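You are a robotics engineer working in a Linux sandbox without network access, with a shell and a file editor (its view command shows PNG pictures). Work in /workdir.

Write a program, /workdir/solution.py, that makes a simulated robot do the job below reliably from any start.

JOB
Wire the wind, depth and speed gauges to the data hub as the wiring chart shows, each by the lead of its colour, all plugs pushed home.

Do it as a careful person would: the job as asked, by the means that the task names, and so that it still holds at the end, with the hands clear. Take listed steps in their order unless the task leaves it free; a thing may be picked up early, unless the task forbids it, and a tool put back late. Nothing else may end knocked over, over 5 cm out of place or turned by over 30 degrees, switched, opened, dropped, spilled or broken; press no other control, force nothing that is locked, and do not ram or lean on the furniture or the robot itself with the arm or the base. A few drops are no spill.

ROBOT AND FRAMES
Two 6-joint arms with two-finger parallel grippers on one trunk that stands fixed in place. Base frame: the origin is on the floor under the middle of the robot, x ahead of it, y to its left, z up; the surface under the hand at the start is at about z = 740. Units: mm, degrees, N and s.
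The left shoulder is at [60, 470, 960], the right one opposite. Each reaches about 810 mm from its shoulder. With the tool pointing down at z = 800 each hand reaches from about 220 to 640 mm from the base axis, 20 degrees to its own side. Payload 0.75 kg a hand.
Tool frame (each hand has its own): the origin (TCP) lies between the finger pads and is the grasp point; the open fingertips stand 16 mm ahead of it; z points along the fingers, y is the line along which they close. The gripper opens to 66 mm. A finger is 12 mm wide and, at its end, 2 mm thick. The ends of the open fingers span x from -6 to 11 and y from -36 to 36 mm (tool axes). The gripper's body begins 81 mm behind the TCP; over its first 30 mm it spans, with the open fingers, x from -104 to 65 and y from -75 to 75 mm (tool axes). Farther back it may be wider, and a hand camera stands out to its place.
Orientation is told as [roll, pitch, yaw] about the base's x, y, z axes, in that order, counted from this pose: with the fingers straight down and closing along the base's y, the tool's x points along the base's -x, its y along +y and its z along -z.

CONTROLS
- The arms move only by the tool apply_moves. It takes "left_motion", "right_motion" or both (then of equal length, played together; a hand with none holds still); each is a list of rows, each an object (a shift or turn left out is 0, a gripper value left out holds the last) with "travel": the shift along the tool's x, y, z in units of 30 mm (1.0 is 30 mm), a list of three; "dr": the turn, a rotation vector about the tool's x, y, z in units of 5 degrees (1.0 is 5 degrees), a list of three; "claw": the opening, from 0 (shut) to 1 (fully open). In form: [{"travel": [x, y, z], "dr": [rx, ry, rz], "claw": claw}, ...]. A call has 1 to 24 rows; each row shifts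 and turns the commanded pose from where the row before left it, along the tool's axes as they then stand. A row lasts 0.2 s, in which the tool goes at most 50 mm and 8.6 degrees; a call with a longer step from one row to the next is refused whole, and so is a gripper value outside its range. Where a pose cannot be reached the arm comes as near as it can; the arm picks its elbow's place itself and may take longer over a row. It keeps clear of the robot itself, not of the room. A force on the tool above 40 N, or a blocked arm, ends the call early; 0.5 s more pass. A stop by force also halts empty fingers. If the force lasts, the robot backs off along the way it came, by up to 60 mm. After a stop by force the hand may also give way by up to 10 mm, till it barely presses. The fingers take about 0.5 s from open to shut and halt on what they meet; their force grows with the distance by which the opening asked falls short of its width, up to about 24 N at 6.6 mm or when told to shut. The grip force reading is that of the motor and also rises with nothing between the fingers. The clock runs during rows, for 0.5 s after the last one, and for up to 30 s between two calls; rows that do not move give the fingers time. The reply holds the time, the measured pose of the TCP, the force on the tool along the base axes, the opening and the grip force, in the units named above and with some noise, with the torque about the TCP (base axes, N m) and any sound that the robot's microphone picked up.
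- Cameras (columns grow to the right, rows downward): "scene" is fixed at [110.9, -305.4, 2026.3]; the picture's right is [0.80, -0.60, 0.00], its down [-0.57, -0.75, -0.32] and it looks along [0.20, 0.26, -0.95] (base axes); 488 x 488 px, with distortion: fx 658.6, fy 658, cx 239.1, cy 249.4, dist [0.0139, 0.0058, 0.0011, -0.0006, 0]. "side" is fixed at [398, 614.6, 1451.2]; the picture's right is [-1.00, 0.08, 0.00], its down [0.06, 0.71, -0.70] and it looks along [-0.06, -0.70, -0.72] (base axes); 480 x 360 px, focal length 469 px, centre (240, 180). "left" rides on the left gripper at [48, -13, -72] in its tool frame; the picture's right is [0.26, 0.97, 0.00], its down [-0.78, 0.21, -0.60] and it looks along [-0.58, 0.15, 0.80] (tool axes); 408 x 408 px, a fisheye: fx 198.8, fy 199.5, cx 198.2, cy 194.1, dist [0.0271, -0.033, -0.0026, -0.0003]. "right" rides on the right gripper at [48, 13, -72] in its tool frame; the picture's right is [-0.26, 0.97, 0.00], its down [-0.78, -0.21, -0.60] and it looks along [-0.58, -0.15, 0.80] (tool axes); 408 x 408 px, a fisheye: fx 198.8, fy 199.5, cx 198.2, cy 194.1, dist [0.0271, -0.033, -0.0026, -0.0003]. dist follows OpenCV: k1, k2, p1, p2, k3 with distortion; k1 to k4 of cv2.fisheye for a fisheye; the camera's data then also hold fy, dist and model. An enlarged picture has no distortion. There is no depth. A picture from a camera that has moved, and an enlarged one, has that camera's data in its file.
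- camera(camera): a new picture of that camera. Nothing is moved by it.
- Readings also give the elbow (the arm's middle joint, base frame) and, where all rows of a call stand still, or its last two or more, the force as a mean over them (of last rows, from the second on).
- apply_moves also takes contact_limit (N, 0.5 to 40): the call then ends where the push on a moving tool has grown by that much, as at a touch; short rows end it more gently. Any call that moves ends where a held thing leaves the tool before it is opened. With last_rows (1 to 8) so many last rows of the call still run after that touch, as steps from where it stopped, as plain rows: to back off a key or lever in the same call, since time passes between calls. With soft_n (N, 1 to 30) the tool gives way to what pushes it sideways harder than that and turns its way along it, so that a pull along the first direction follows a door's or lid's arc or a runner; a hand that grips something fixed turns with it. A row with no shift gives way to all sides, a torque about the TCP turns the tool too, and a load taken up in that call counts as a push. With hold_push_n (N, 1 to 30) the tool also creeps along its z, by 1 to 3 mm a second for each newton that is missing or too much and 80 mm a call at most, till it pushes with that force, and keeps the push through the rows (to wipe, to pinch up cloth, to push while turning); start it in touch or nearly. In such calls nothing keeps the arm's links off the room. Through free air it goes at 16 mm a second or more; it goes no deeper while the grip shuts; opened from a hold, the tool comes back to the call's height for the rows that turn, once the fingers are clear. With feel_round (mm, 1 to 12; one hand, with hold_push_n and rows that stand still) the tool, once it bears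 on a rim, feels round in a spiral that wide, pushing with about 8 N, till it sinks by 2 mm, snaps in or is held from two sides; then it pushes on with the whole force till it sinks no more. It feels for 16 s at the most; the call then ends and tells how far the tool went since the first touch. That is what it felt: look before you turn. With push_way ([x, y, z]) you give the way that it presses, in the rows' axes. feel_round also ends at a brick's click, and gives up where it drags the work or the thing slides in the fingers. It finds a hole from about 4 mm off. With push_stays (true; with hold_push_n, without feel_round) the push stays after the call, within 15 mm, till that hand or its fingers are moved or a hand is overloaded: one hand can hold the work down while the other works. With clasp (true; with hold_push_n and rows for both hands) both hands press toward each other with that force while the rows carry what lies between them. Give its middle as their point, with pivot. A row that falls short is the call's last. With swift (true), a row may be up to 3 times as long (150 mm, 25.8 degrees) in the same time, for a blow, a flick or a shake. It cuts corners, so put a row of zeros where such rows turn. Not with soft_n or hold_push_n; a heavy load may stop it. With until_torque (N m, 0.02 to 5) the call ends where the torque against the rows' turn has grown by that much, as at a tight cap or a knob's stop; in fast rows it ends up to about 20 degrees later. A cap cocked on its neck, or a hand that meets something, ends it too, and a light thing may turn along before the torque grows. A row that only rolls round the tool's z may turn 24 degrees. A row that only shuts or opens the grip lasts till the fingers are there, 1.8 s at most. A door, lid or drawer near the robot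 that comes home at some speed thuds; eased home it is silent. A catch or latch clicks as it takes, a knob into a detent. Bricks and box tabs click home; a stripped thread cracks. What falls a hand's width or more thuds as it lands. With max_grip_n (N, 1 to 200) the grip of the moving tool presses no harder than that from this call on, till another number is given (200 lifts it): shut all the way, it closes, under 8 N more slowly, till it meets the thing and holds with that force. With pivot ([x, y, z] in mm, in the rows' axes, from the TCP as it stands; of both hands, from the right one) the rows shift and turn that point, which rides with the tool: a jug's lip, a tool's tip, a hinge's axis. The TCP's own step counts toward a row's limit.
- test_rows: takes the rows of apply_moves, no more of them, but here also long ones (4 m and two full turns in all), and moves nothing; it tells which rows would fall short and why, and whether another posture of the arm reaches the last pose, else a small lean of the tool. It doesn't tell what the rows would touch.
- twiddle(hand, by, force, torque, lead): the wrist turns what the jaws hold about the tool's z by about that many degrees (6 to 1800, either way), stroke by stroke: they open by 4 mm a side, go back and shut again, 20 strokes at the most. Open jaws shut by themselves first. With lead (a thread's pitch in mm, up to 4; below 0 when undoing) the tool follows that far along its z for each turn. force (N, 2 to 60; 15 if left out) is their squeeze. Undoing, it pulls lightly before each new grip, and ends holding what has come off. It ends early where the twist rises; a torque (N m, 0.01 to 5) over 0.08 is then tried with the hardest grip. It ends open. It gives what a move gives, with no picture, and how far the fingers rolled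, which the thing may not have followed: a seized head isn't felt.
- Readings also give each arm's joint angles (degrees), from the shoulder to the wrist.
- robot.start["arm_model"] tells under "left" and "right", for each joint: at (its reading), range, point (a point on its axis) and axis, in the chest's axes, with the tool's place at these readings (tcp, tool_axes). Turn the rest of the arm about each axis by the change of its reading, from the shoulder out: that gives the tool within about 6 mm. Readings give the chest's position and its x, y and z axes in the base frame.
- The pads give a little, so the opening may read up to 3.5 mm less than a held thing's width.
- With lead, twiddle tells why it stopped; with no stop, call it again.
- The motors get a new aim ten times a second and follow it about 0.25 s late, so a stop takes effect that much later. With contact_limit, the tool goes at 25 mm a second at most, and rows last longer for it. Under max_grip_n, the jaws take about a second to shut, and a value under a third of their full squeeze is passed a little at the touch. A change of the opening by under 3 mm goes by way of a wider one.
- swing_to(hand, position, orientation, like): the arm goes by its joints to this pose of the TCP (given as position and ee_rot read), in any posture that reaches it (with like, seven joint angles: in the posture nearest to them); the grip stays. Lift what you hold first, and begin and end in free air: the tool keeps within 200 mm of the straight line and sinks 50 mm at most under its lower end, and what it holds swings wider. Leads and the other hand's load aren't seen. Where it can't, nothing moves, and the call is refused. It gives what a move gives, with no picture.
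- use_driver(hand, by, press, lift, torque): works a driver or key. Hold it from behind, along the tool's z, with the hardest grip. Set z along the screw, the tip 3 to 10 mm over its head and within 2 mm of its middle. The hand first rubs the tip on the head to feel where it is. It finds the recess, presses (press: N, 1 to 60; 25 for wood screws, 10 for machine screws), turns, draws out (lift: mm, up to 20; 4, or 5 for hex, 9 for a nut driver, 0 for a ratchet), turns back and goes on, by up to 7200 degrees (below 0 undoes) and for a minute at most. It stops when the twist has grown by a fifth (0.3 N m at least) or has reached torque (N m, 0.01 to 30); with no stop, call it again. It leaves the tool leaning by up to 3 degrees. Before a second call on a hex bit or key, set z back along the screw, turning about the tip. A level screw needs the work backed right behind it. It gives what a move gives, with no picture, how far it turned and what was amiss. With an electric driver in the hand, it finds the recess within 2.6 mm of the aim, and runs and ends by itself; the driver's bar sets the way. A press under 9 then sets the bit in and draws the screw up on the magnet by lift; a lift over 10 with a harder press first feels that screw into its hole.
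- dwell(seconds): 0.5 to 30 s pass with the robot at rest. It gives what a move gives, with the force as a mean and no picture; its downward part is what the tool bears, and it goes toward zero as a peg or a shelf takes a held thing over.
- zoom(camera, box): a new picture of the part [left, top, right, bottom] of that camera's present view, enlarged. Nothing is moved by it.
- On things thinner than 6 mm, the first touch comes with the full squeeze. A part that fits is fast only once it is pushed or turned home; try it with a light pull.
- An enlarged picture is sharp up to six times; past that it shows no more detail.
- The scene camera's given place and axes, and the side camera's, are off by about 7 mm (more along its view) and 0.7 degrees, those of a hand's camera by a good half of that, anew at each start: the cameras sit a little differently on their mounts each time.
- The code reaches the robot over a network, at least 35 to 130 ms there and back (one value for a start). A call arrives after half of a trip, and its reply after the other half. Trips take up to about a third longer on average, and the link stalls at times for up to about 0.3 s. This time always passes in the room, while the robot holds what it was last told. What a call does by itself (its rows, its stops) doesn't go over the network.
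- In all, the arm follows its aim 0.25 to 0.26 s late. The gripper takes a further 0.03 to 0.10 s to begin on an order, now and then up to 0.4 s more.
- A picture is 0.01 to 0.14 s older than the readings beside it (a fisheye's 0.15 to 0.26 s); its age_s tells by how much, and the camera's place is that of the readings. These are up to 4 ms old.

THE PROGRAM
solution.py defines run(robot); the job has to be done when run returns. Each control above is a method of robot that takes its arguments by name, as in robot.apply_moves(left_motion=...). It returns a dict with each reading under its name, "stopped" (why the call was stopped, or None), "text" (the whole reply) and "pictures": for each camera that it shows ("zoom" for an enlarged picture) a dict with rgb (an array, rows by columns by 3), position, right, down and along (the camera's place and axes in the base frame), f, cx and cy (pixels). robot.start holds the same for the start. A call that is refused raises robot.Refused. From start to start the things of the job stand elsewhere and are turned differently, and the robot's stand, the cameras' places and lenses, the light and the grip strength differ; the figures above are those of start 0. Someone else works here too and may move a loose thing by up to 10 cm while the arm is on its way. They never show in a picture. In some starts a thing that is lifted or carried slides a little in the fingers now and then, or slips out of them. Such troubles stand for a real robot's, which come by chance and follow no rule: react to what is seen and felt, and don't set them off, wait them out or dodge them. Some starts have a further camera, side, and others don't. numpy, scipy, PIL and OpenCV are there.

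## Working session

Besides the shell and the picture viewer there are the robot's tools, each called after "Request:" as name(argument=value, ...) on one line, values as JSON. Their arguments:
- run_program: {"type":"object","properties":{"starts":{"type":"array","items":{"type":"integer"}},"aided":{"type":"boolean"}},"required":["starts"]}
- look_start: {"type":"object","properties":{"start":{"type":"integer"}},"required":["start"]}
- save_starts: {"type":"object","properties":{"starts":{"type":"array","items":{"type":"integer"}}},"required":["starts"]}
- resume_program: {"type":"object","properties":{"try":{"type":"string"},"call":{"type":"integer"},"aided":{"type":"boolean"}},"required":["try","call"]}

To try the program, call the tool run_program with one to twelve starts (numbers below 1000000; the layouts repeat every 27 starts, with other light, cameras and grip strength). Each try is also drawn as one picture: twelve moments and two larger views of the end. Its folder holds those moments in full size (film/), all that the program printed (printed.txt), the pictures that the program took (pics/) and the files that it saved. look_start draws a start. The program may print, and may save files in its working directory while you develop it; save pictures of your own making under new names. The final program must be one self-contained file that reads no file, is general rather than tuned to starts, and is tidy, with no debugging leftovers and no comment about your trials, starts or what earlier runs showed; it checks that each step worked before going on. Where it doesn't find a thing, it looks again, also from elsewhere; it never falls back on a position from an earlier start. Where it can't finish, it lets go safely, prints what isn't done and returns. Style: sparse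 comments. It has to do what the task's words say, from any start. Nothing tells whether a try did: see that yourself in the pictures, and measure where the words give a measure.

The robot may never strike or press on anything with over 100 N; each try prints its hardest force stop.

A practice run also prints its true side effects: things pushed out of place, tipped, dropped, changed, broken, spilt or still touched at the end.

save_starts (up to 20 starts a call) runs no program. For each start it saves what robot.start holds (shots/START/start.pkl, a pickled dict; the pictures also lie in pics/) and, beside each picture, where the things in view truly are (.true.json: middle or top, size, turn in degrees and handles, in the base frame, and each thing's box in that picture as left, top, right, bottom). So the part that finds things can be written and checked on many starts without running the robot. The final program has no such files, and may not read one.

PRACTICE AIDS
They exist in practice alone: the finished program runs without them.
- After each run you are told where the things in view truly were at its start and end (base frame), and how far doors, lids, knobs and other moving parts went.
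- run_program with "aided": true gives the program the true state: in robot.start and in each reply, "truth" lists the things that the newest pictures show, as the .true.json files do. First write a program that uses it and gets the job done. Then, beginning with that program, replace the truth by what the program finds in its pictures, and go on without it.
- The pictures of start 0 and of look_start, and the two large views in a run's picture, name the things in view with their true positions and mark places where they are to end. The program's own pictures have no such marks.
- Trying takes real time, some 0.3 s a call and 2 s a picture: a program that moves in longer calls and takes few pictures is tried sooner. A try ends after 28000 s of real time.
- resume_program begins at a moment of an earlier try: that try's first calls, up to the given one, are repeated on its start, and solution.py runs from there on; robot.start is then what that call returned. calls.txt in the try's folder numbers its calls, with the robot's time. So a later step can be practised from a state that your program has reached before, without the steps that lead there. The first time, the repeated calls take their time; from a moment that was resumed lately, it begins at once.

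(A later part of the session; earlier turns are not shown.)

Request:
run_program(starts=[0,1,2,9,5,8,14,20])

```text
start 0: the program ran to its end; ended at 938 s after 566 calls; force stops 0; side effects: none; picture: runs/031_start0/film.png
truly, at the start (base frame, mm): yellow lead middle [297.0, 165.0, 744.0]; yellow plug middle [406.0, 237.0, 748.0], turned -74.0 degrees; yellow plug middle [409.0, 141.0, 748.0], turned -77.0 degrees; red lead middle [295.0, 62.0, 744.0]; red plug middle [407.0, 59.0, 748.0], turned -118.0 degrees; red plug middle [386.0, -33.0, 748.0], turned -118.0 degrees; blue lead middle [332.0, -235.0, 743.0]; blue plug middle [412.0, -157.0, 748.0], turned -58.0 degrees; blue plug middle [462.0, -238.0, 748.0], turned -58.0 degrees; scrap tray middle [320.0, 335.0, 752.0], turned -90.0 degrees; new filter element middle [500.0, 328.0, 776.0], turned -90.0 degrees; red t-shirt middle [365.0, -409.0, 767.0], its own corners (two of the hem, then the upper outer ends) [[393.0, -422.0, 746.0], [404.0, -399.0, 746.0], [354.0, -317.0, 745.0], [458.0, -485.0, 745.0]], the middle of its top edge [351.0, -453.0, 745.0], 25% lying open; washing basket middle [488.0, -398.0, 765.0], turned -90.0 degrees; yellow t-shirt middle [593.0, -392.0, 778.0], its own corners (two of the hem, then the upper outer ends) [[610.0, -370.0, 745.0], [602.0, -421.0, 746.0], [630.0, -474.0, 745.0], [543.0, -344.0, 745.0]], the middle of its top edge [596.0, -421.0, 811.0], 18% lying open
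truly, at the end (base frame, mm): yellow lead middle [430.0, 6.0, 780.0]; yellow plug middle [507.0, 107.0, 782.0], turned -89.0 degrees; yellow plug middle [508.0, -85.0, 781.0], turned 89.0 degrees; red lead middle [405.0, -86.0, 762.0]; red plug middle [507.0, -3.0, 782.0], turned -89.0 degrees; red plug middle [508.0, -185.0, 782.0], turned -90.0 degrees; blue lead middle [295.0, -39.0, 743.0]; blue plug middle [247.0, 54.0, 748.0], turned 6.0 degrees; blue plug middle [372.0, 88.0, 748.0], turned -12.0 degrees; tee bolt middle [419.0, 557.0, 807.0], turned -140.0 degrees; clogged filter element middle [305.0, 535.0, 776.0], turned -90.0 degrees; red t-shirt middle [366.0, -419.0, 767.0], its own corners (two of the hem, then the upper outer ends) [[394.0, -432.0, 746.0], [404.0, -408.0, 746.0], [353.0, -327.0, 745.0], [460.0, -493.0, 745.0]], the middle of its top edge [352.0, -463.0, 745.0], 25% lying open; scrap tray middle [320.0, 335.0, 752.0], turned -90.0 degrees; washing basket middle [489.0, -406.0, 765.0], turned -89.0 degrees; new filter element middle [500.0, 328.0, 776.0], turned -90.0 degrees; filter lid middle [520.0, 662.0, 776.0], turned -90.0 degrees
Not done: the blue lead isn't home in its gauge.
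Not done: the blue lead isn't home in the hub.
calls 566 troubles 28

start 1: the program ran to its end; ended at 597 s after 411 calls; force stops 0; side effects: none; picture: runs/031_start1/film.png
truly, at the start (base frame, mm): yellow lead middle [342.0, 185.0, 743.0]; yellow plug middle [463.0, 201.0, 748.0], turned -106.0 degrees; yellow plug middle [437.0, 109.0, 748.0], turned -106.0 degrees; red lead middle [293.0, -47.0, 743.0]; red plug middle [388.0, 31.0, 748.0], turned -73.0 degrees; red plug middle [415.0, -61.0, 748.0], turned -73.0 degrees; blue lead middle [276.0, -209.0, 743.0]; blue plug middle [353.0, -112.0, 748.0], turned -61.0 degrees; blue plug middle [399.0, -197.0, 748.0], turned -61.0 degrees; scrap tray middle [320.0, 335.0, 752.0], turned -90.0 degrees; new filter element middle [500.0, 328.0, 776.0], turned -90.0 degrees; red t-shirt middle [365.0, -409.0, 767.0], its own corners (two of the hem, then the upper outer ends) [[393.0, -422.0, 746.0], [404.0, -399.0, 746.0], [354.0, -317.0, 745.0], [458.0, -485.0, 745.0]], the middle of its top edge [351.0, -453.0, 745.0], 25% lying open; washing basket middle [488.0, -398.0, 765.0], turned -90.0 degrees; yellow t-shirt middle [593.0, -392.0, 778.0], its own corners (two of the hem, then the upper outer ends) [[610.0, -370.0, 745.0], [602.0, -421.0, 746.0], [630.0, -474.0, 745.0], [543.0, -344.0, 745.0]], the middle of its top edge [596.0, -421.0, 811.0], 18% lying open
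truly, at the end (base frame, mm): yellow lead middle [404.0, 10.0, 761.0]; yellow plug middle [507.0, 107.0, 782.0], turned -89.0 degrees; yellow plug middle [508.0, -85.0, 782.0], turned -90.0 degrees; red lead middle [403.0, -93.0, 760.0]; red plug middle [508.0, -2.0, 781.0], turned -90.0 degrees; red plug middle [507.0, -185.0, 782.0], turned -90.0 degrees; blue lead middle [400.0, 123.0, 761.0]; blue plug middle [508.0, 190.0, 782.0], turned -90.0 degrees; blue plug middle [508.0, 53.0, 783.0], turned -91.0 degrees; tee bolt middle [419.0, 557.0, 807.0], turned -140.0 degrees; clogged filter element middle [305.0, 535.0, 776.0], turned -90.0 degrees; red t-shirt middle [365.0, -409.0, 767.0], its own corners (two of the hem, then the upper outer ends) [[393.0, -422.0, 746.0], [404.0, -399.0, 746.0], [354.0, -317.0, 745.0], [458.0, -485.0, 745.0]], the middle of its top edge [351.0, -453.0, 745.0], 25% lying open; scrap tray middle [320.0, 335.0, 752.0], turned -90.0 degrees; washing basket middle [488.0, -398.0, 765.0], turned -90.0 degrees; new filter element middle [500.0, 328.0, 776.0], turned -90.0 degrees; filter lid middle [520.0, 662.0, 776.0], turned -90.0 degrees
calls 411 troubles 2

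start 2: the program ran to its end; ended at 719 s after 500 calls; force stops 0; side effects: none; picture: runs/031_start2/film.png
truly, at the start (base frame, mm): yellow lead middle [273.0, 159.0, 743.0]; yellow plug middle [395.0, 171.0, 748.0], turned -107.0 degrees; yellow plug middle [366.0, 80.0, 748.0], turned -107.0 degrees; red lead middle [301.0, 14.0, 743.0]; red plug middle [424.0, 18.0, 748.0], turned -111.0 degrees; red plug middle [389.0, -72.0, 748.0], turned -111.0 degrees; blue lead middle [365.0, -135.0, 743.0]; blue plug middle [479.0, -75.0, 748.0], turned -92.0 degrees; blue plug middle [476.0, -171.0, 748.0], turned -92.0 degrees; scrap tray middle [320.0, 335.0, 752.0], turned -90.0 degrees; new filter element middle [500.0, 328.0, 776.0], turned -90.0 degrees; red t-shirt middle [365.0, -409.0, 767.0], its own corners (two of the hem, then the upper outer ends) [[393.0, -422.0, 746.0], [404.0, -399.0, 746.0], [354.0, -317.0, 745.0], [458.0, -485.0, 745.0]], the middle of its top edge [351.0, -453.0, 745.0], 25% lying open; washing basket middle [488.0, -398.0, 765.0], turned -90.0 degrees
truly, at the end (base frame, mm): yellow lead middle [425.0, -1.0, 791.0]; yellow plug middle [508.0, 107.0, 783.0], turned -89.0 degrees; yellow plug middle [508.0, -85.0, 782.0], turned -90.0 degrees; red lead middle [403.0, -95.0, 761.0]; red plug middle [508.0, -3.0, 782.0], turned -89.0 degrees; red plug middle [508.0, -185.0, 782.0], turned -90.0 degrees; blue lead middle [400.0, 111.0, 762.0]; blue plug middle [508.0, 190.0, 782.0], turned -90.0 degrees; blue plug middle [508.0, 52.0, 782.0], turned -90.0 degrees; tee bolt middle [419.0, 557.0, 807.0], turned -140.0 degrees; clogged filter element middle [305.0, 535.0, 776.0], turned -90.0 degrees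; red t-shirt middle [365.0, -409.0, 767.0], its own corners (two of the hem, then the upper outer ends) [[393.0, -422.0, 746.0], [404.0, -399.0, 746.0], [354.0, -317.0, 745.0], [458.0, -485.0, 745.0]], the middle of its top edge [351.0, -453.0, 745.0], 26% lying open; scrap tray middle [320.0, 335.0, 752.0], turned -90.0 degrees; washing basket middle [488.0, -398.0, 765.0], turned -90.0 degrees; new filter element middle [500.0, 328.0, 776.0], turned -90.0 degrees; filter lid middle [520.0, 662.0, 776.0], turned -90.0 degrees
calls 500 troubles 2

start 9: the program ran to its end; ended at 463 s after 336 calls; force stops 0; side effects: none; picture: runs/031_start9/film.png
truly, at the start (base frame, mm): yellow lead middle [279.0, 244.0, 743.0]; yellow plug middle [402.0, 241.0, 748.0], turned -115.0 degrees; yellow plug middle [361.0, 153.0, 748.0], turned -115.0 degrees; red lead middle [320.0, -40.0, 743.0]; red plug middle [386.0, 64.0, 748.0], turned -55.0 degrees; red plug middle [441.0, -15.0, 748.0], turned -55.0 degrees; blue lead middle [310.0, -170.0, 743.0]; blue plug middle [392.0, -80.0, 748.0], turned -65.0 degrees; blue plug middle [434.0, -166.0, 748.0], turned -64.0 degrees; red t-shirt middle [365.0, -359.0, 767.0], its own corners (two of the hem, then the upper outer ends) [[393.0, -372.0, 746.0], [404.0, -349.0, 746.0], [354.0, -267.0, 745.0], [458.0, -435.0, 745.0]], the middle of its top edge [351.0, -403.0, 745.0], 26% lying open; washing basket middle [488.0, -348.0, 765.0], turned -90.0 degrees; scrap tray middle [320.0, 385.0, 752.0], turned -90.0 degrees; new filter element middle [500.0, 378.0, 776.0], turned -90.0 degrees; yellow t-shirt middle [593.0, -342.0, 778.0], its own corners (two of the hem, then the upper outer ends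) [[610.0, -320.0, 745.0], [602.0, -371.0, 746.0], [630.0, -424.0, 745.0], [543.0, -294.0, 745.0]], the middle of its top edge [596.0, -371.0, 811.0], 18% lying open
truly, at the end (base frame, mm): yellow lead middle [405.0, 61.0, 759.0]; yellow plug middle [508.0, 158.0, 782.0], turned -90.0 degrees; yellow plug middle [508.0, -36.0, 781.0], turned -90.0 degrees; red lead middle [403.0, -44.0, 760.0]; red plug middle [508.0, 47.0, 782.0], turned -89.0 degrees; red plug middle [507.0, -135.0, 782.0], turned -90.0 degrees; blue lead middle [381.0, 146.0, 753.0]; blue plug middle [469.0, 239.0, 748.0], turned -69.0 degrees; blue plug middle [508.0, 102.0, 782.0], turned -89.0 degrees; tee bolt middle [419.0, 607.0, 807.0], turned -140.0 degrees; clogged filter element middle [305.0, 585.0, 776.0], turned -90.0 degrees; red t-shirt middle [365.0, -359.0, 767.0], its own corners (two of the hem, then the upper outer ends) [[393.0, -372.0, 746.0], [404.0, -349.0, 746.0], [354.0, -267.0, 745.0], [458.0, -435.0, 745.0]], the middle of its top edge [351.0, -403.0, 745.0], 26% lying open; scrap tray middle [320.0, 385.0, 752.0], turned -90.0 degrees; new filter element middle [500.0, 378.0, 776.0], turned -90.0 degrees; washing basket middle [488.0, -348.0, 765.0], turned -90.0 degrees; yellow t-shirt middle [593.0, -342.0, 778.0], its own corners (two of the hem, then the upper outer ends) [[610.0, -320.0, 745.0], [602.0, -371.0, 746.0], [630.0, -424.0, 745.0], [543.0, -294.0, 745.0]], the middle of its top edge [596.0, -371.0, 811.0], 18% lying open
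Gave up: no hand can get at a loose plug.
Not done: the blue lead isn't home in its gauge.
calls 336 troubles 2

start 5: the program ran to its end; ended at 661 s after 478 calls; force stops 0; side effects: none; picture: runs/031_start5/film.png
truly, at the start (base frame, mm): yellow lead middle [311.0, 181.0, 743.0]; yellow plug middle [430.0, 210.0, 748.0], turned -99.0 degrees; yellow plug middle [414.0, 115.0, 748.0], turned -99.0 degrees; red lead middle [349.0, -86.0, 743.0]; red plug middle [418.0, 16.0, 748.0], turned -58.0 degrees; red plug middle [470.0, -66.0, 748.0], turned -58.0 degrees; blue lead middle [282.0, -164.0, 744.0]; blue plug middle [380.0, -87.0, 748.0], turned -71.0 degrees; blue plug middle [402.0, -179.0, 748.0], turned -76.0 degrees; scrap tray middle [320.0, 335.0, 752.0], turned -90.0 degrees; new filter element middle [500.0, 328.0, 776.0], turned -90.0 degrees; red t-shirt middle [365.0, -409.0, 767.0], its own corners (two of the hem, then the upper outer ends) [[393.0, -422.0, 746.0], [404.0, -399.0, 746.0], [354.0, -317.0, 745.0], [458.0, -484.0, 745.0]], the middle of its top edge [351.0, -452.0, 745.0], 25% lying open
truly, at the end (base frame, mm): yellow lead middle [426.0, 4.0, 797.0]; yellow plug middle [508.0, 108.0, 782.0], turned -90.0 degrees; yellow plug middle [508.0, -85.0, 782.0], turned -90.0 degrees; red lead middle [403.0, -93.0, 761.0]; red plug middle [508.0, -2.0, 782.0], turned -90.0 degrees; red plug middle [508.0, -185.0, 782.0], turned -90.0 degrees; blue lead middle [399.0, 122.0, 760.0]; blue plug middle [507.0, 190.0, 782.0], turned -90.0 degrees; blue plug middle [508.0, 52.0, 782.0], turned -89.0 degrees; tee bolt middle [419.0, 558.0, 807.0], turned -140.0 degrees; red t-shirt middle [365.0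, -409.0, 767.0], its own corners (two of the hem, then the upper outer ends) [[393.0, -422.0, 746.0], [404.0, -399.0, 746.0], [354.0, -317.0, 745.0], [458.0, -484.0, 745.0]], the middle of its top edge [351.0, -452.0, 745.0], 25% lying open; clogged filter element middle [305.0, 535.0, 776.0], turned -90.0 degrees; scrap tray middle [320.0, 335.0, 752.0], turned -90.0 degrees; washing basket middle [488.0, -398.0, 765.0], turned -90.0 degrees; new filter element middle [500.0, 328.0, 776.0], turned -90.0 degrees; yellow t-shirt middle [593.0, -391.0, 778.0], its own corners (two of the hem, then the upper outer ends) [[610.0, -369.0, 745.0], [602.0, -421.0, 746.0], [630.0, -474.0, 745.0], [543.0, -344.0, 745.0]], the middle of its top edge [596.0, -421.0, 811.0], 18% lying open
calls 478 troubles 4

start 8: the program ran to its end; ended at 478 s after 320 calls; force stops 0; side effects: none; picture: runs/031_start8/film.png
truly, at the start (base frame, mm): yellow lead middle [347.0, 100.0, 743.0]; yellow plug middle [460.0, 148.0, 748.0], turned -90.0 degrees; yellow plug middle [460.0, 52.0, 748.0], turned -90.0 degrees; red lead middle [294.0, 60.0, 744.0]; red plug middle [411.0, 97.0, 748.0], turned -96.0 degrees; red plug middle [402.0, 1.0, 748.0], turned -95.0 degrees; blue lead middle [269.0, -269.0, 743.0]; blue plug middle [348.0, -174.0, 748.0], turned -63.0 degrees; blue plug middle [392.0, -259.0, 748.0], turned -63.0 degrees; scrap tray middle [320.0, 285.0, 752.0], turned -90.0 degrees; new filter element middle [500.0, 278.0, 776.0], turned -90.0 degrees; red t-shirt middle [365.0, -459.0, 767.0], its own corners (two of the hem, then the upper outer ends) [[393.0, -472.0, 746.0], [404.0, -449.0, 746.0], [354.0, -367.0, 745.0], [458.0, -535.0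, 745.0]], the middle of its top edge [351.0, -503.0, 745.0], 25% lying open
truly, at the end (base frame, mm): yellow lead middle [404.0, -39.0, 761.0]; yellow plug middle [508.0, 57.0, 782.0], turned -90.0 degrees; yellow plug middle [507.0, -135.0, 782.0], turned -90.0 degrees; red lead middle [404.0, -143.0, 760.0]; red plug middle [508.0, -53.0, 782.0], turned -90.0 degrees; red plug middle [508.0, -235.0, 782.0], turned -90.0 degrees; blue lead middle [354.0, -55.0, 756.0]; blue plug middle [272.0, 44.0, 748.0], turned -2.0 degrees; blue plug middle [507.0, 3.0, 782.0], turned -90.0 degrees; tee bolt middle [419.0, 507.0, 807.0], turned -140.0 degrees; clogged filter element middle [305.0, 485.0, 776.0], turned -90.0 degrees; red t-shirt middle [365.0, -459.0, 767.0], its own corners (two of the hem, then the upper outer ends) [[393.0, -472.0, 746.0], [404.0, -449.0, 746.0], [354.0, -367.0, 745.0], [458.0, -535.0, 745.0]], the middle of its top edge [351.0, -503.0, 745.0], 25% lying open; washing basket middle [488.0, -448.0, 765.0], turned -90.0 degrees; scrap tray middle [320.0, 285.0, 752.0], turned -90.0 degrees; filter lid middle [520.0, 612.0, 776.0], turned -90.0 degrees; new filter element middle [500.0, 278.0, 776.0], turned -90.0 degrees
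Gave up: no hand can get at a loose plug.
Not done: the blue lead isn't home in its gauge.
calls 320 troubles 2

start 14: the program ran to its end; ended at 603 s after 406 calls; force stops 0; side effects: none; picture: runs/031_start14/film.png
truly, at the start (base frame, mm): yellow lead middle [300.0, 192.0, 743.0]; yellow plug middle [419.0, 222.0, 748.0], turned -99.0 degrees; yellow plug middle [404.0, 127.0, 748.0], turned -99.0 degrees; red lead middle [292.0, 28.0, 743.0]; red plug middle [412.0, 56.0, 748.0], turned -100.0 degrees; red plug middle [395.0, -39.0, 748.0], turned -100.0 degrees; blue lead middle [266.0, -185.0, 743.0]; blue plug middle [351.0, -97.0, 748.0], turned -67.0 degrees; blue plug middle [388.0, -185.0, 748.0], turned -67.0 degrees; scrap tray middle [320.0, 335.0, 752.0], turned -90.0 degrees; new filter element middle [500.0, 328.0, 776.0], turned -90.0 degrees; red t-shirt middle [365.0, -409.0, 767.0], its own corners (two of the hem, then the upper outer ends) [[393.0, -422.0, 746.0], [404.0, -399.0, 746.0], [354.0, -317.0, 745.0], [458.0, -485.0, 745.0]], the middle of its top edge [351.0, -453.0, 745.0], 25% lying open; washing basket middle [488.0, -398.0, 765.0], turned -90.0 degrees; yellow t-shirt middle [593.0, -392.0, 778.0], its own corners (two of the hem, then the upper outer ends) [[610.0, -370.0, 745.0], [602.0, -421.0, 746.0], [630.0, -474.0, 745.0], [543.0, -344.0, 745.0]], the middle of its top edge [596.0, -421.0, 811.0], 18% lying open
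truly, at the end (base frame, mm): yellow lead middle [405.0, 12.0, 759.0]; yellow plug middle [508.0, 107.0, 782.0], turned -90.0 degrees; yellow plug middle [507.0, -85.0, 781.0], turned -90.0 degrees; red lead middle [403.0, -94.0, 759.0]; red plug middle [507.0, -3.0, 782.0], turned -90.0 degrees; red plug middle [508.0, -185.0, 782.0], turned -90.0 degrees; blue lead middle [399.0, 123.0, 759.0]; blue plug middle [508.0, 190.0, 782.0], turned -90.0 degrees; blue plug middle [507.0, 52.0, 781.0], turned -90.0 degrees; tee bolt middle [419.0, 557.0, 807.0], turned -140.0 degrees; clogged filter element middle [305.0, 535.0, 776.0], turned -90.0 degrees; red t-shirt middle [365.0, -409.0, 767.0], its own corners (two of the hem, then the upper outer ends) [[393.0, -422.0, 746.0], [404.0, -399.0, 746.0], [354.0, -317.0, 745.0], [458.0, -485.0, 745.0]], the middle of its top edge [351.0, -453.0, 745.0], 25% lying open; scrap tray middle [320.0, 335.0, 752.0], turned -90.0 degrees; washing basket middle [488.0, -398.0, 765.0], turned -90.0 degrees; new filter element middle [500.0, 328.0, 776.0], turned -90.0 degrees; yellow t-shirt middle [593.0, -392.0, 778.0], its own corners (two of the hem, then the upper outer ends) [[610.0, -370.0, 745.0], [602.0, -421.0, 746.0], [630.0, -474.0, 745.0], [543.0, -344.0, 745.0]], the middle of its top edge [596.0, -421.0, 811.0], 18% lying open
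calls 406 troubles 2

start 20: the program ran to its end; ended at 1008 s after 579 calls; force stops 0; side effects: none; picture: runs/031_start20/film.png
truly, at the start (base frame, mm): yellow lead middle [307.0, 203.0, 743.0]; yellow plug middle [423.0, 240.0, 748.0], turned -91.0 degrees; yellow plug middle [418.0, 152.0, 748.0], turned -95.0 degrees; red lead middle [326.0, 80.0, 743.0]; red plug middle [451.0, 76.0, 748.0], turned -109.0 degrees; red plug middle [408.0, -9.0, 748.0], turned -115.0 degrees; blue lead middle [353.0, -138.0, 743.0]; blue plug middle [475.0, -155.0, 748.0], turned -121.0 degrees; blue plug middle [426.0, -238.0, 748.0], turned -121.0 degrees; new filter element middle [500.0, 328.0, 776.0], turned -90.0 degrees; scrap tray middle [320.0, 335.0, 752.0], turned -90.0 degrees; red t-shirt middle [365.0, -409.0, 767.0], its own corners (two of the hem, then the upper outer ends) [[393.0, -422.0, 746.0], [404.0, -399.0, 746.0], [354.0, -317.0, 745.0], [458.0, -485.0, 745.0]], the middle of its top edge [351.0, -453.0, 745.0], 25% lying open; washing basket middle [488.0, -398.0, 765.0], turned -90.0 degrees; tee bolt middle [419.0, 557.0, 807.0], turned -140.0 degrees; clogged filter element middle [305.0, 535.0, 776.0], turned -90.0 degrees; wiring chart middle [726.0, 0.0, 873.0], turned -90.0 degrees
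truly, at the end (base frame, mm): yellow lead middle [307.0, 203.0, 743.0]; yellow plug middle [423.0, 240.0, 748.0], turned -91.0 degrees; yellow plug middle [418.0, 152.0, 748.0], turned -95.0 degrees; red lead middle [353.0, -19.0, 752.0]; red plug middle [508.0, -2.0, 782.0], turned -90.0 degrees; red plug middle [314.0, -174.0, 748.0], turned -179.0 degrees; blue lead middle [268.0, -223.0, 743.0]; blue plug middle [282.0, -90.0, 748.0], turned -35.0 degrees; blue plug middle [424.0, -234.0, 748.0], turned -86.0 degrees; tee bolt middle [419.0, 557.0, 807.0], turned -140.0 degrees; clogged filter element middle [305.0, 535.0, 776.0], turned -90.0 degrees; red t-shirt middle [365.0, -409.0, 767.0], its own corners (two of the hem, then the upper outer ends) [[393.0, -422.0, 746.0], [404.0, -399.0, 746.0], [354.0, -317.0, 745.0], [458.0, -485.0, 745.0]], the middle of its top edge [351.0, -453.0, 745.0], 25% lying open; scrap tray middle [320.0, 335.0, 752.0], turned -90.0 degrees; washing basket middle [488.0, -398.0, 765.0], turned -90.0 degrees; new filter element middle [500.0, 328.0, 776.0], turned -90.0 degrees; filter lid middle [520.0, 662.0, 776.0], turned -90.0 degrees
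Not done: the blue lead isn't home in its gauge.
Not done: the yellow lead isn't home in its gauge.
Not done: the red lead isn't home in its gauge.
Not done: the yellow lead isn't home in the hub.
Not done: the blue lead isn't home in the hub.
calls 579 troubles 21
```

```bash
cd /workdir && cat dev/brief.sh && bash dev/brief.sh 031_start0 | head -200
```

```text
#!/bin/bash
# brief log of a run
grep -E "plan|TROUBLE|STOP|PROUD|pop|thud|hidden_plug|WRONG|recover|low plug|False|push_again|END|FAULT|seek_ring|retreat" runs/$1/log.txt | cut -c1-170
[ 38   49] plan blue (-114,-210 h30) -> 137.5: right pitch 0 ASIDE RELAY to (-230,-175 h75)
[ 55   80] plan red (-140,-86 h-30) -> -237.5: right pitch 25 roll 0
[ 83  124] plan red (-46,8 h22) -> -55.0: left pitch 25 roll -10
[ 94  146]    STOP stopped in row 13 (left hand): the held thing left the tool; the commanded pose is now the measured one
[ 94  146] plug_in TROUBLE the left hand was stopped: stopped in row 13 (left hand): the held thing left the tool; the commanded pose is now the measured one
[ 97  150] recover 
[100  155] plan red (-39,-41 h15) -> -55.0: right pitch 25 roll 10
[110  174] FAULT drop
[116  181]    low plug share 0.06
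[116  181] sight TROUBLE the red plug isn't in the fingers as it should be
[116  181] plug_in TROUBLE the red plug isn't in the fingers as it should be
[116  181] FAULT recover
[118  184] retreat [447.  -31.8 843.5]
[121  189] plan red (-47,-49 h15) -> -55.0: right pitch 25 roll 10
[131  208] FAULT shift 13 -1.5715227504680342
[143  216] seek_ring 
[158  239] plan yellow (-101,50 h82) -> -137.5: left pitch 25 RELAY to (-100,-115 h-15)
[177  275] plan yellow (-165,70 h67) -> 55.0: left pitch 25 roll 0
[203  319] plan yellow (-75,-126 h-60) -> -137.5: right pitch 25 roll 0
[207  328]    low plug share 0.31
[207  328] locate TROUBLE the yellow plug isn't clearly to be seen
[207  328] pick TROUBLE the yellow plug isn't clearly to be seen
[210  332] recover 
[213  336] plan yellow (-75,-126 h-60) -> -137.5: right pitch 25 roll 0
[217  346]    low plug share 0.27
[217  346] locate TROUBLE the yellow plug isn't clearly to be seen
[217  346] pick TROUBLE the yellow plug isn't clearly to be seen
[220  350] recover 
[223  354] plan yellow (-75,-126 h-60) -> -137.5: left pitch 25 RELAY to (-130,-160 h-60)
[228  367]    low plug share 0.43
[228  367] locate TROUBLE the yellow plug isn't clearly to be seen
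[228  367] pick TROUBLE the yellow plug isn't clearly to be seen
[231  370] recover 
[235  376] plan yellow (-75,-126 h-60) -> -137.5: left pitch 25 RELAY to (-130,-160 h-60)
[240  388]    low plug share 0.41
[240  388] locate TROUBLE the yellow plug isn't clearly to be seen
[240  388] pick TROUBLE the yellow plug isn't clearly to be seen
[243  392] recover 
[247  398] plan yellow (-75,-126 h-60) -> -137.5: left pitch 15 CABLE41 cost 35 open 16 RELAY to (-212,-14 h-40)
[255  415] pick TROUBLE the fingers closed to 0.0 mm
[258  419] recover 
[262  425] plan yellow (-96,-141 h-68) -> -137.5: right pitch 15 CABLE41 cost 35 open 16 RELAY to (-218,-10 h-47)
[280  458] plan yellow (-174,-44 h-113) -> -137.5: right pitch 0 flip RELAY to (-90,-160 h-90)
[285  469]    low plug share 0.35
[285  469] locate TROUBLE the yellow plug isn't clearly to be seen
[285  469] pick TROUBLE the yellow plug isn't clearly to be seen
[288  473] recover 
[291  478] plan yellow (-174,-44 h-113) -> -137.5: right pitch 0 flip RELAY to (-90,-160 h-90)
[296  489]    low plug share 0.48
[313  513] plan yellow (-91,-106 h-98) -> -137.5: left pitch 15 CABLE71 cost 39 open 16 RELAY to (-237,2 h-37)
[316  522] locate_cable TROUBLE the yellow cable isn't where it was
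[316  522] pick TROUBLE the yellow cable isn't where it was
[319  525] recover 
[322  530] plan yellow (-91,-106 h-98) -> -137.5: right pitch 15 CABLE81 cost 40 open 16 RELAY to (-245,8 h-37)
[330  546] pick TROUBLE the fingers closed to 0.0 mm
[333  549] recover 
[337  555] plan yellow (-117,-89 h-128) -> -137.5: right pitch 0 flip RELAY to (-180,-220 h-90)
[355  586] plan yellow (-182,-145 h-83) -> -137.5: right pitch 25 cost 20 open 22 roll 0
[359  596]    low plug share 0.15
[359  596] locate TROUBLE the yellow plug isn't clearly to be seen
[359  596] pick TROUBLE the yellow plug isn't clearly to be seen
[362  600] recover 
[365  604] plan yellow (-182,-145 h-83) -> -137.5: right pitch 25 cost 20 open 22 roll 0
[369  615]    low plug share 0.15
[369  615] locate TROUBLE the yellow plug isn't clearly to be seen
[369  615] pick TROUBLE the yellow plug isn't clearly to be seen
[372  618] recover 
[375  622] plan yellow (-182,-145 h-83) -> -137.5: left pitch 15 cost 20 open 22 RELAY to (-210,-100 h-90)
[380  635]    low plug share 0.31
[380  635] locate TROUBLE the yellow plug isn't clearly to be seen
[380  635] pick TROUBLE the yellow plug isn't clearly to be seen
[383  638] recover 
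[387  645] plan yellow (-182,-145 h-83) -> -137.5: left pitch 15 cost 20 open 22 RELAY to (-210,-100 h-90)
[392  657]    low plug share 0.33
[392  657] locate TROUBLE the yellow plug isn't clearly to be seen
[392  657] pick TROUBLE the yellow plug isn't clearly to be seen
[395  660] recover 
[399  667] plan yellow (-182,-145 h-83) -> -137.5: left pitch 15 CABLE41 cost 35 open 16 RELAY to (-224,-32 h-70)
[402  676] locate_cable TROUBLE the yellow cable isn't where it was
[402  676] pick TROUBLE the yellow cable isn't where it was
[405  680] recover 
[409  686] plan yellow (-182,-145 h-83) -> -137.5: right pitch 0 CABLE41 cost 35 open 16 RELAY to (-209,-30 h-77)
[426  717] plan yellow (-231,-74 h-120) -> -137.5: left pitch 25 RELAY to (-200,-175 h-90)
[445  751] plan yellow (-195,-135 h-75) -> -137.5: right pitch 15 CABLE41 cost 35 open 16 RELAY to (-263,-36 h-56)
[462  783] plan yellow (-217,-66 h-83) -> -137.5: right pitch 16 roll 0
[477  807]    low plug share 0.51
[480  809]    low plug share 0.51
[490  824] enter False [0. 0.] [-2.   2.3 -0.9]
[493  828]    low plug share 0.56
[516  856] plan blue (-62,-291 h22) -> 0.0: right pitch 0 CABLE41 cost 35 open 16 RELAY to (-168,-250 h-21)
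[532  882] plan blue (-136,-236 h30) -> 0.0: right pitch 15 RELAY to (-160,35 h45)
[551  914] plan blue (-277,-1 h90) -> 137.5: left pitch 25 roll 0
[560  928] pick TROUBLE the fingers closed to 0.0 mm
[563  932] recover 
[566  938] END
```

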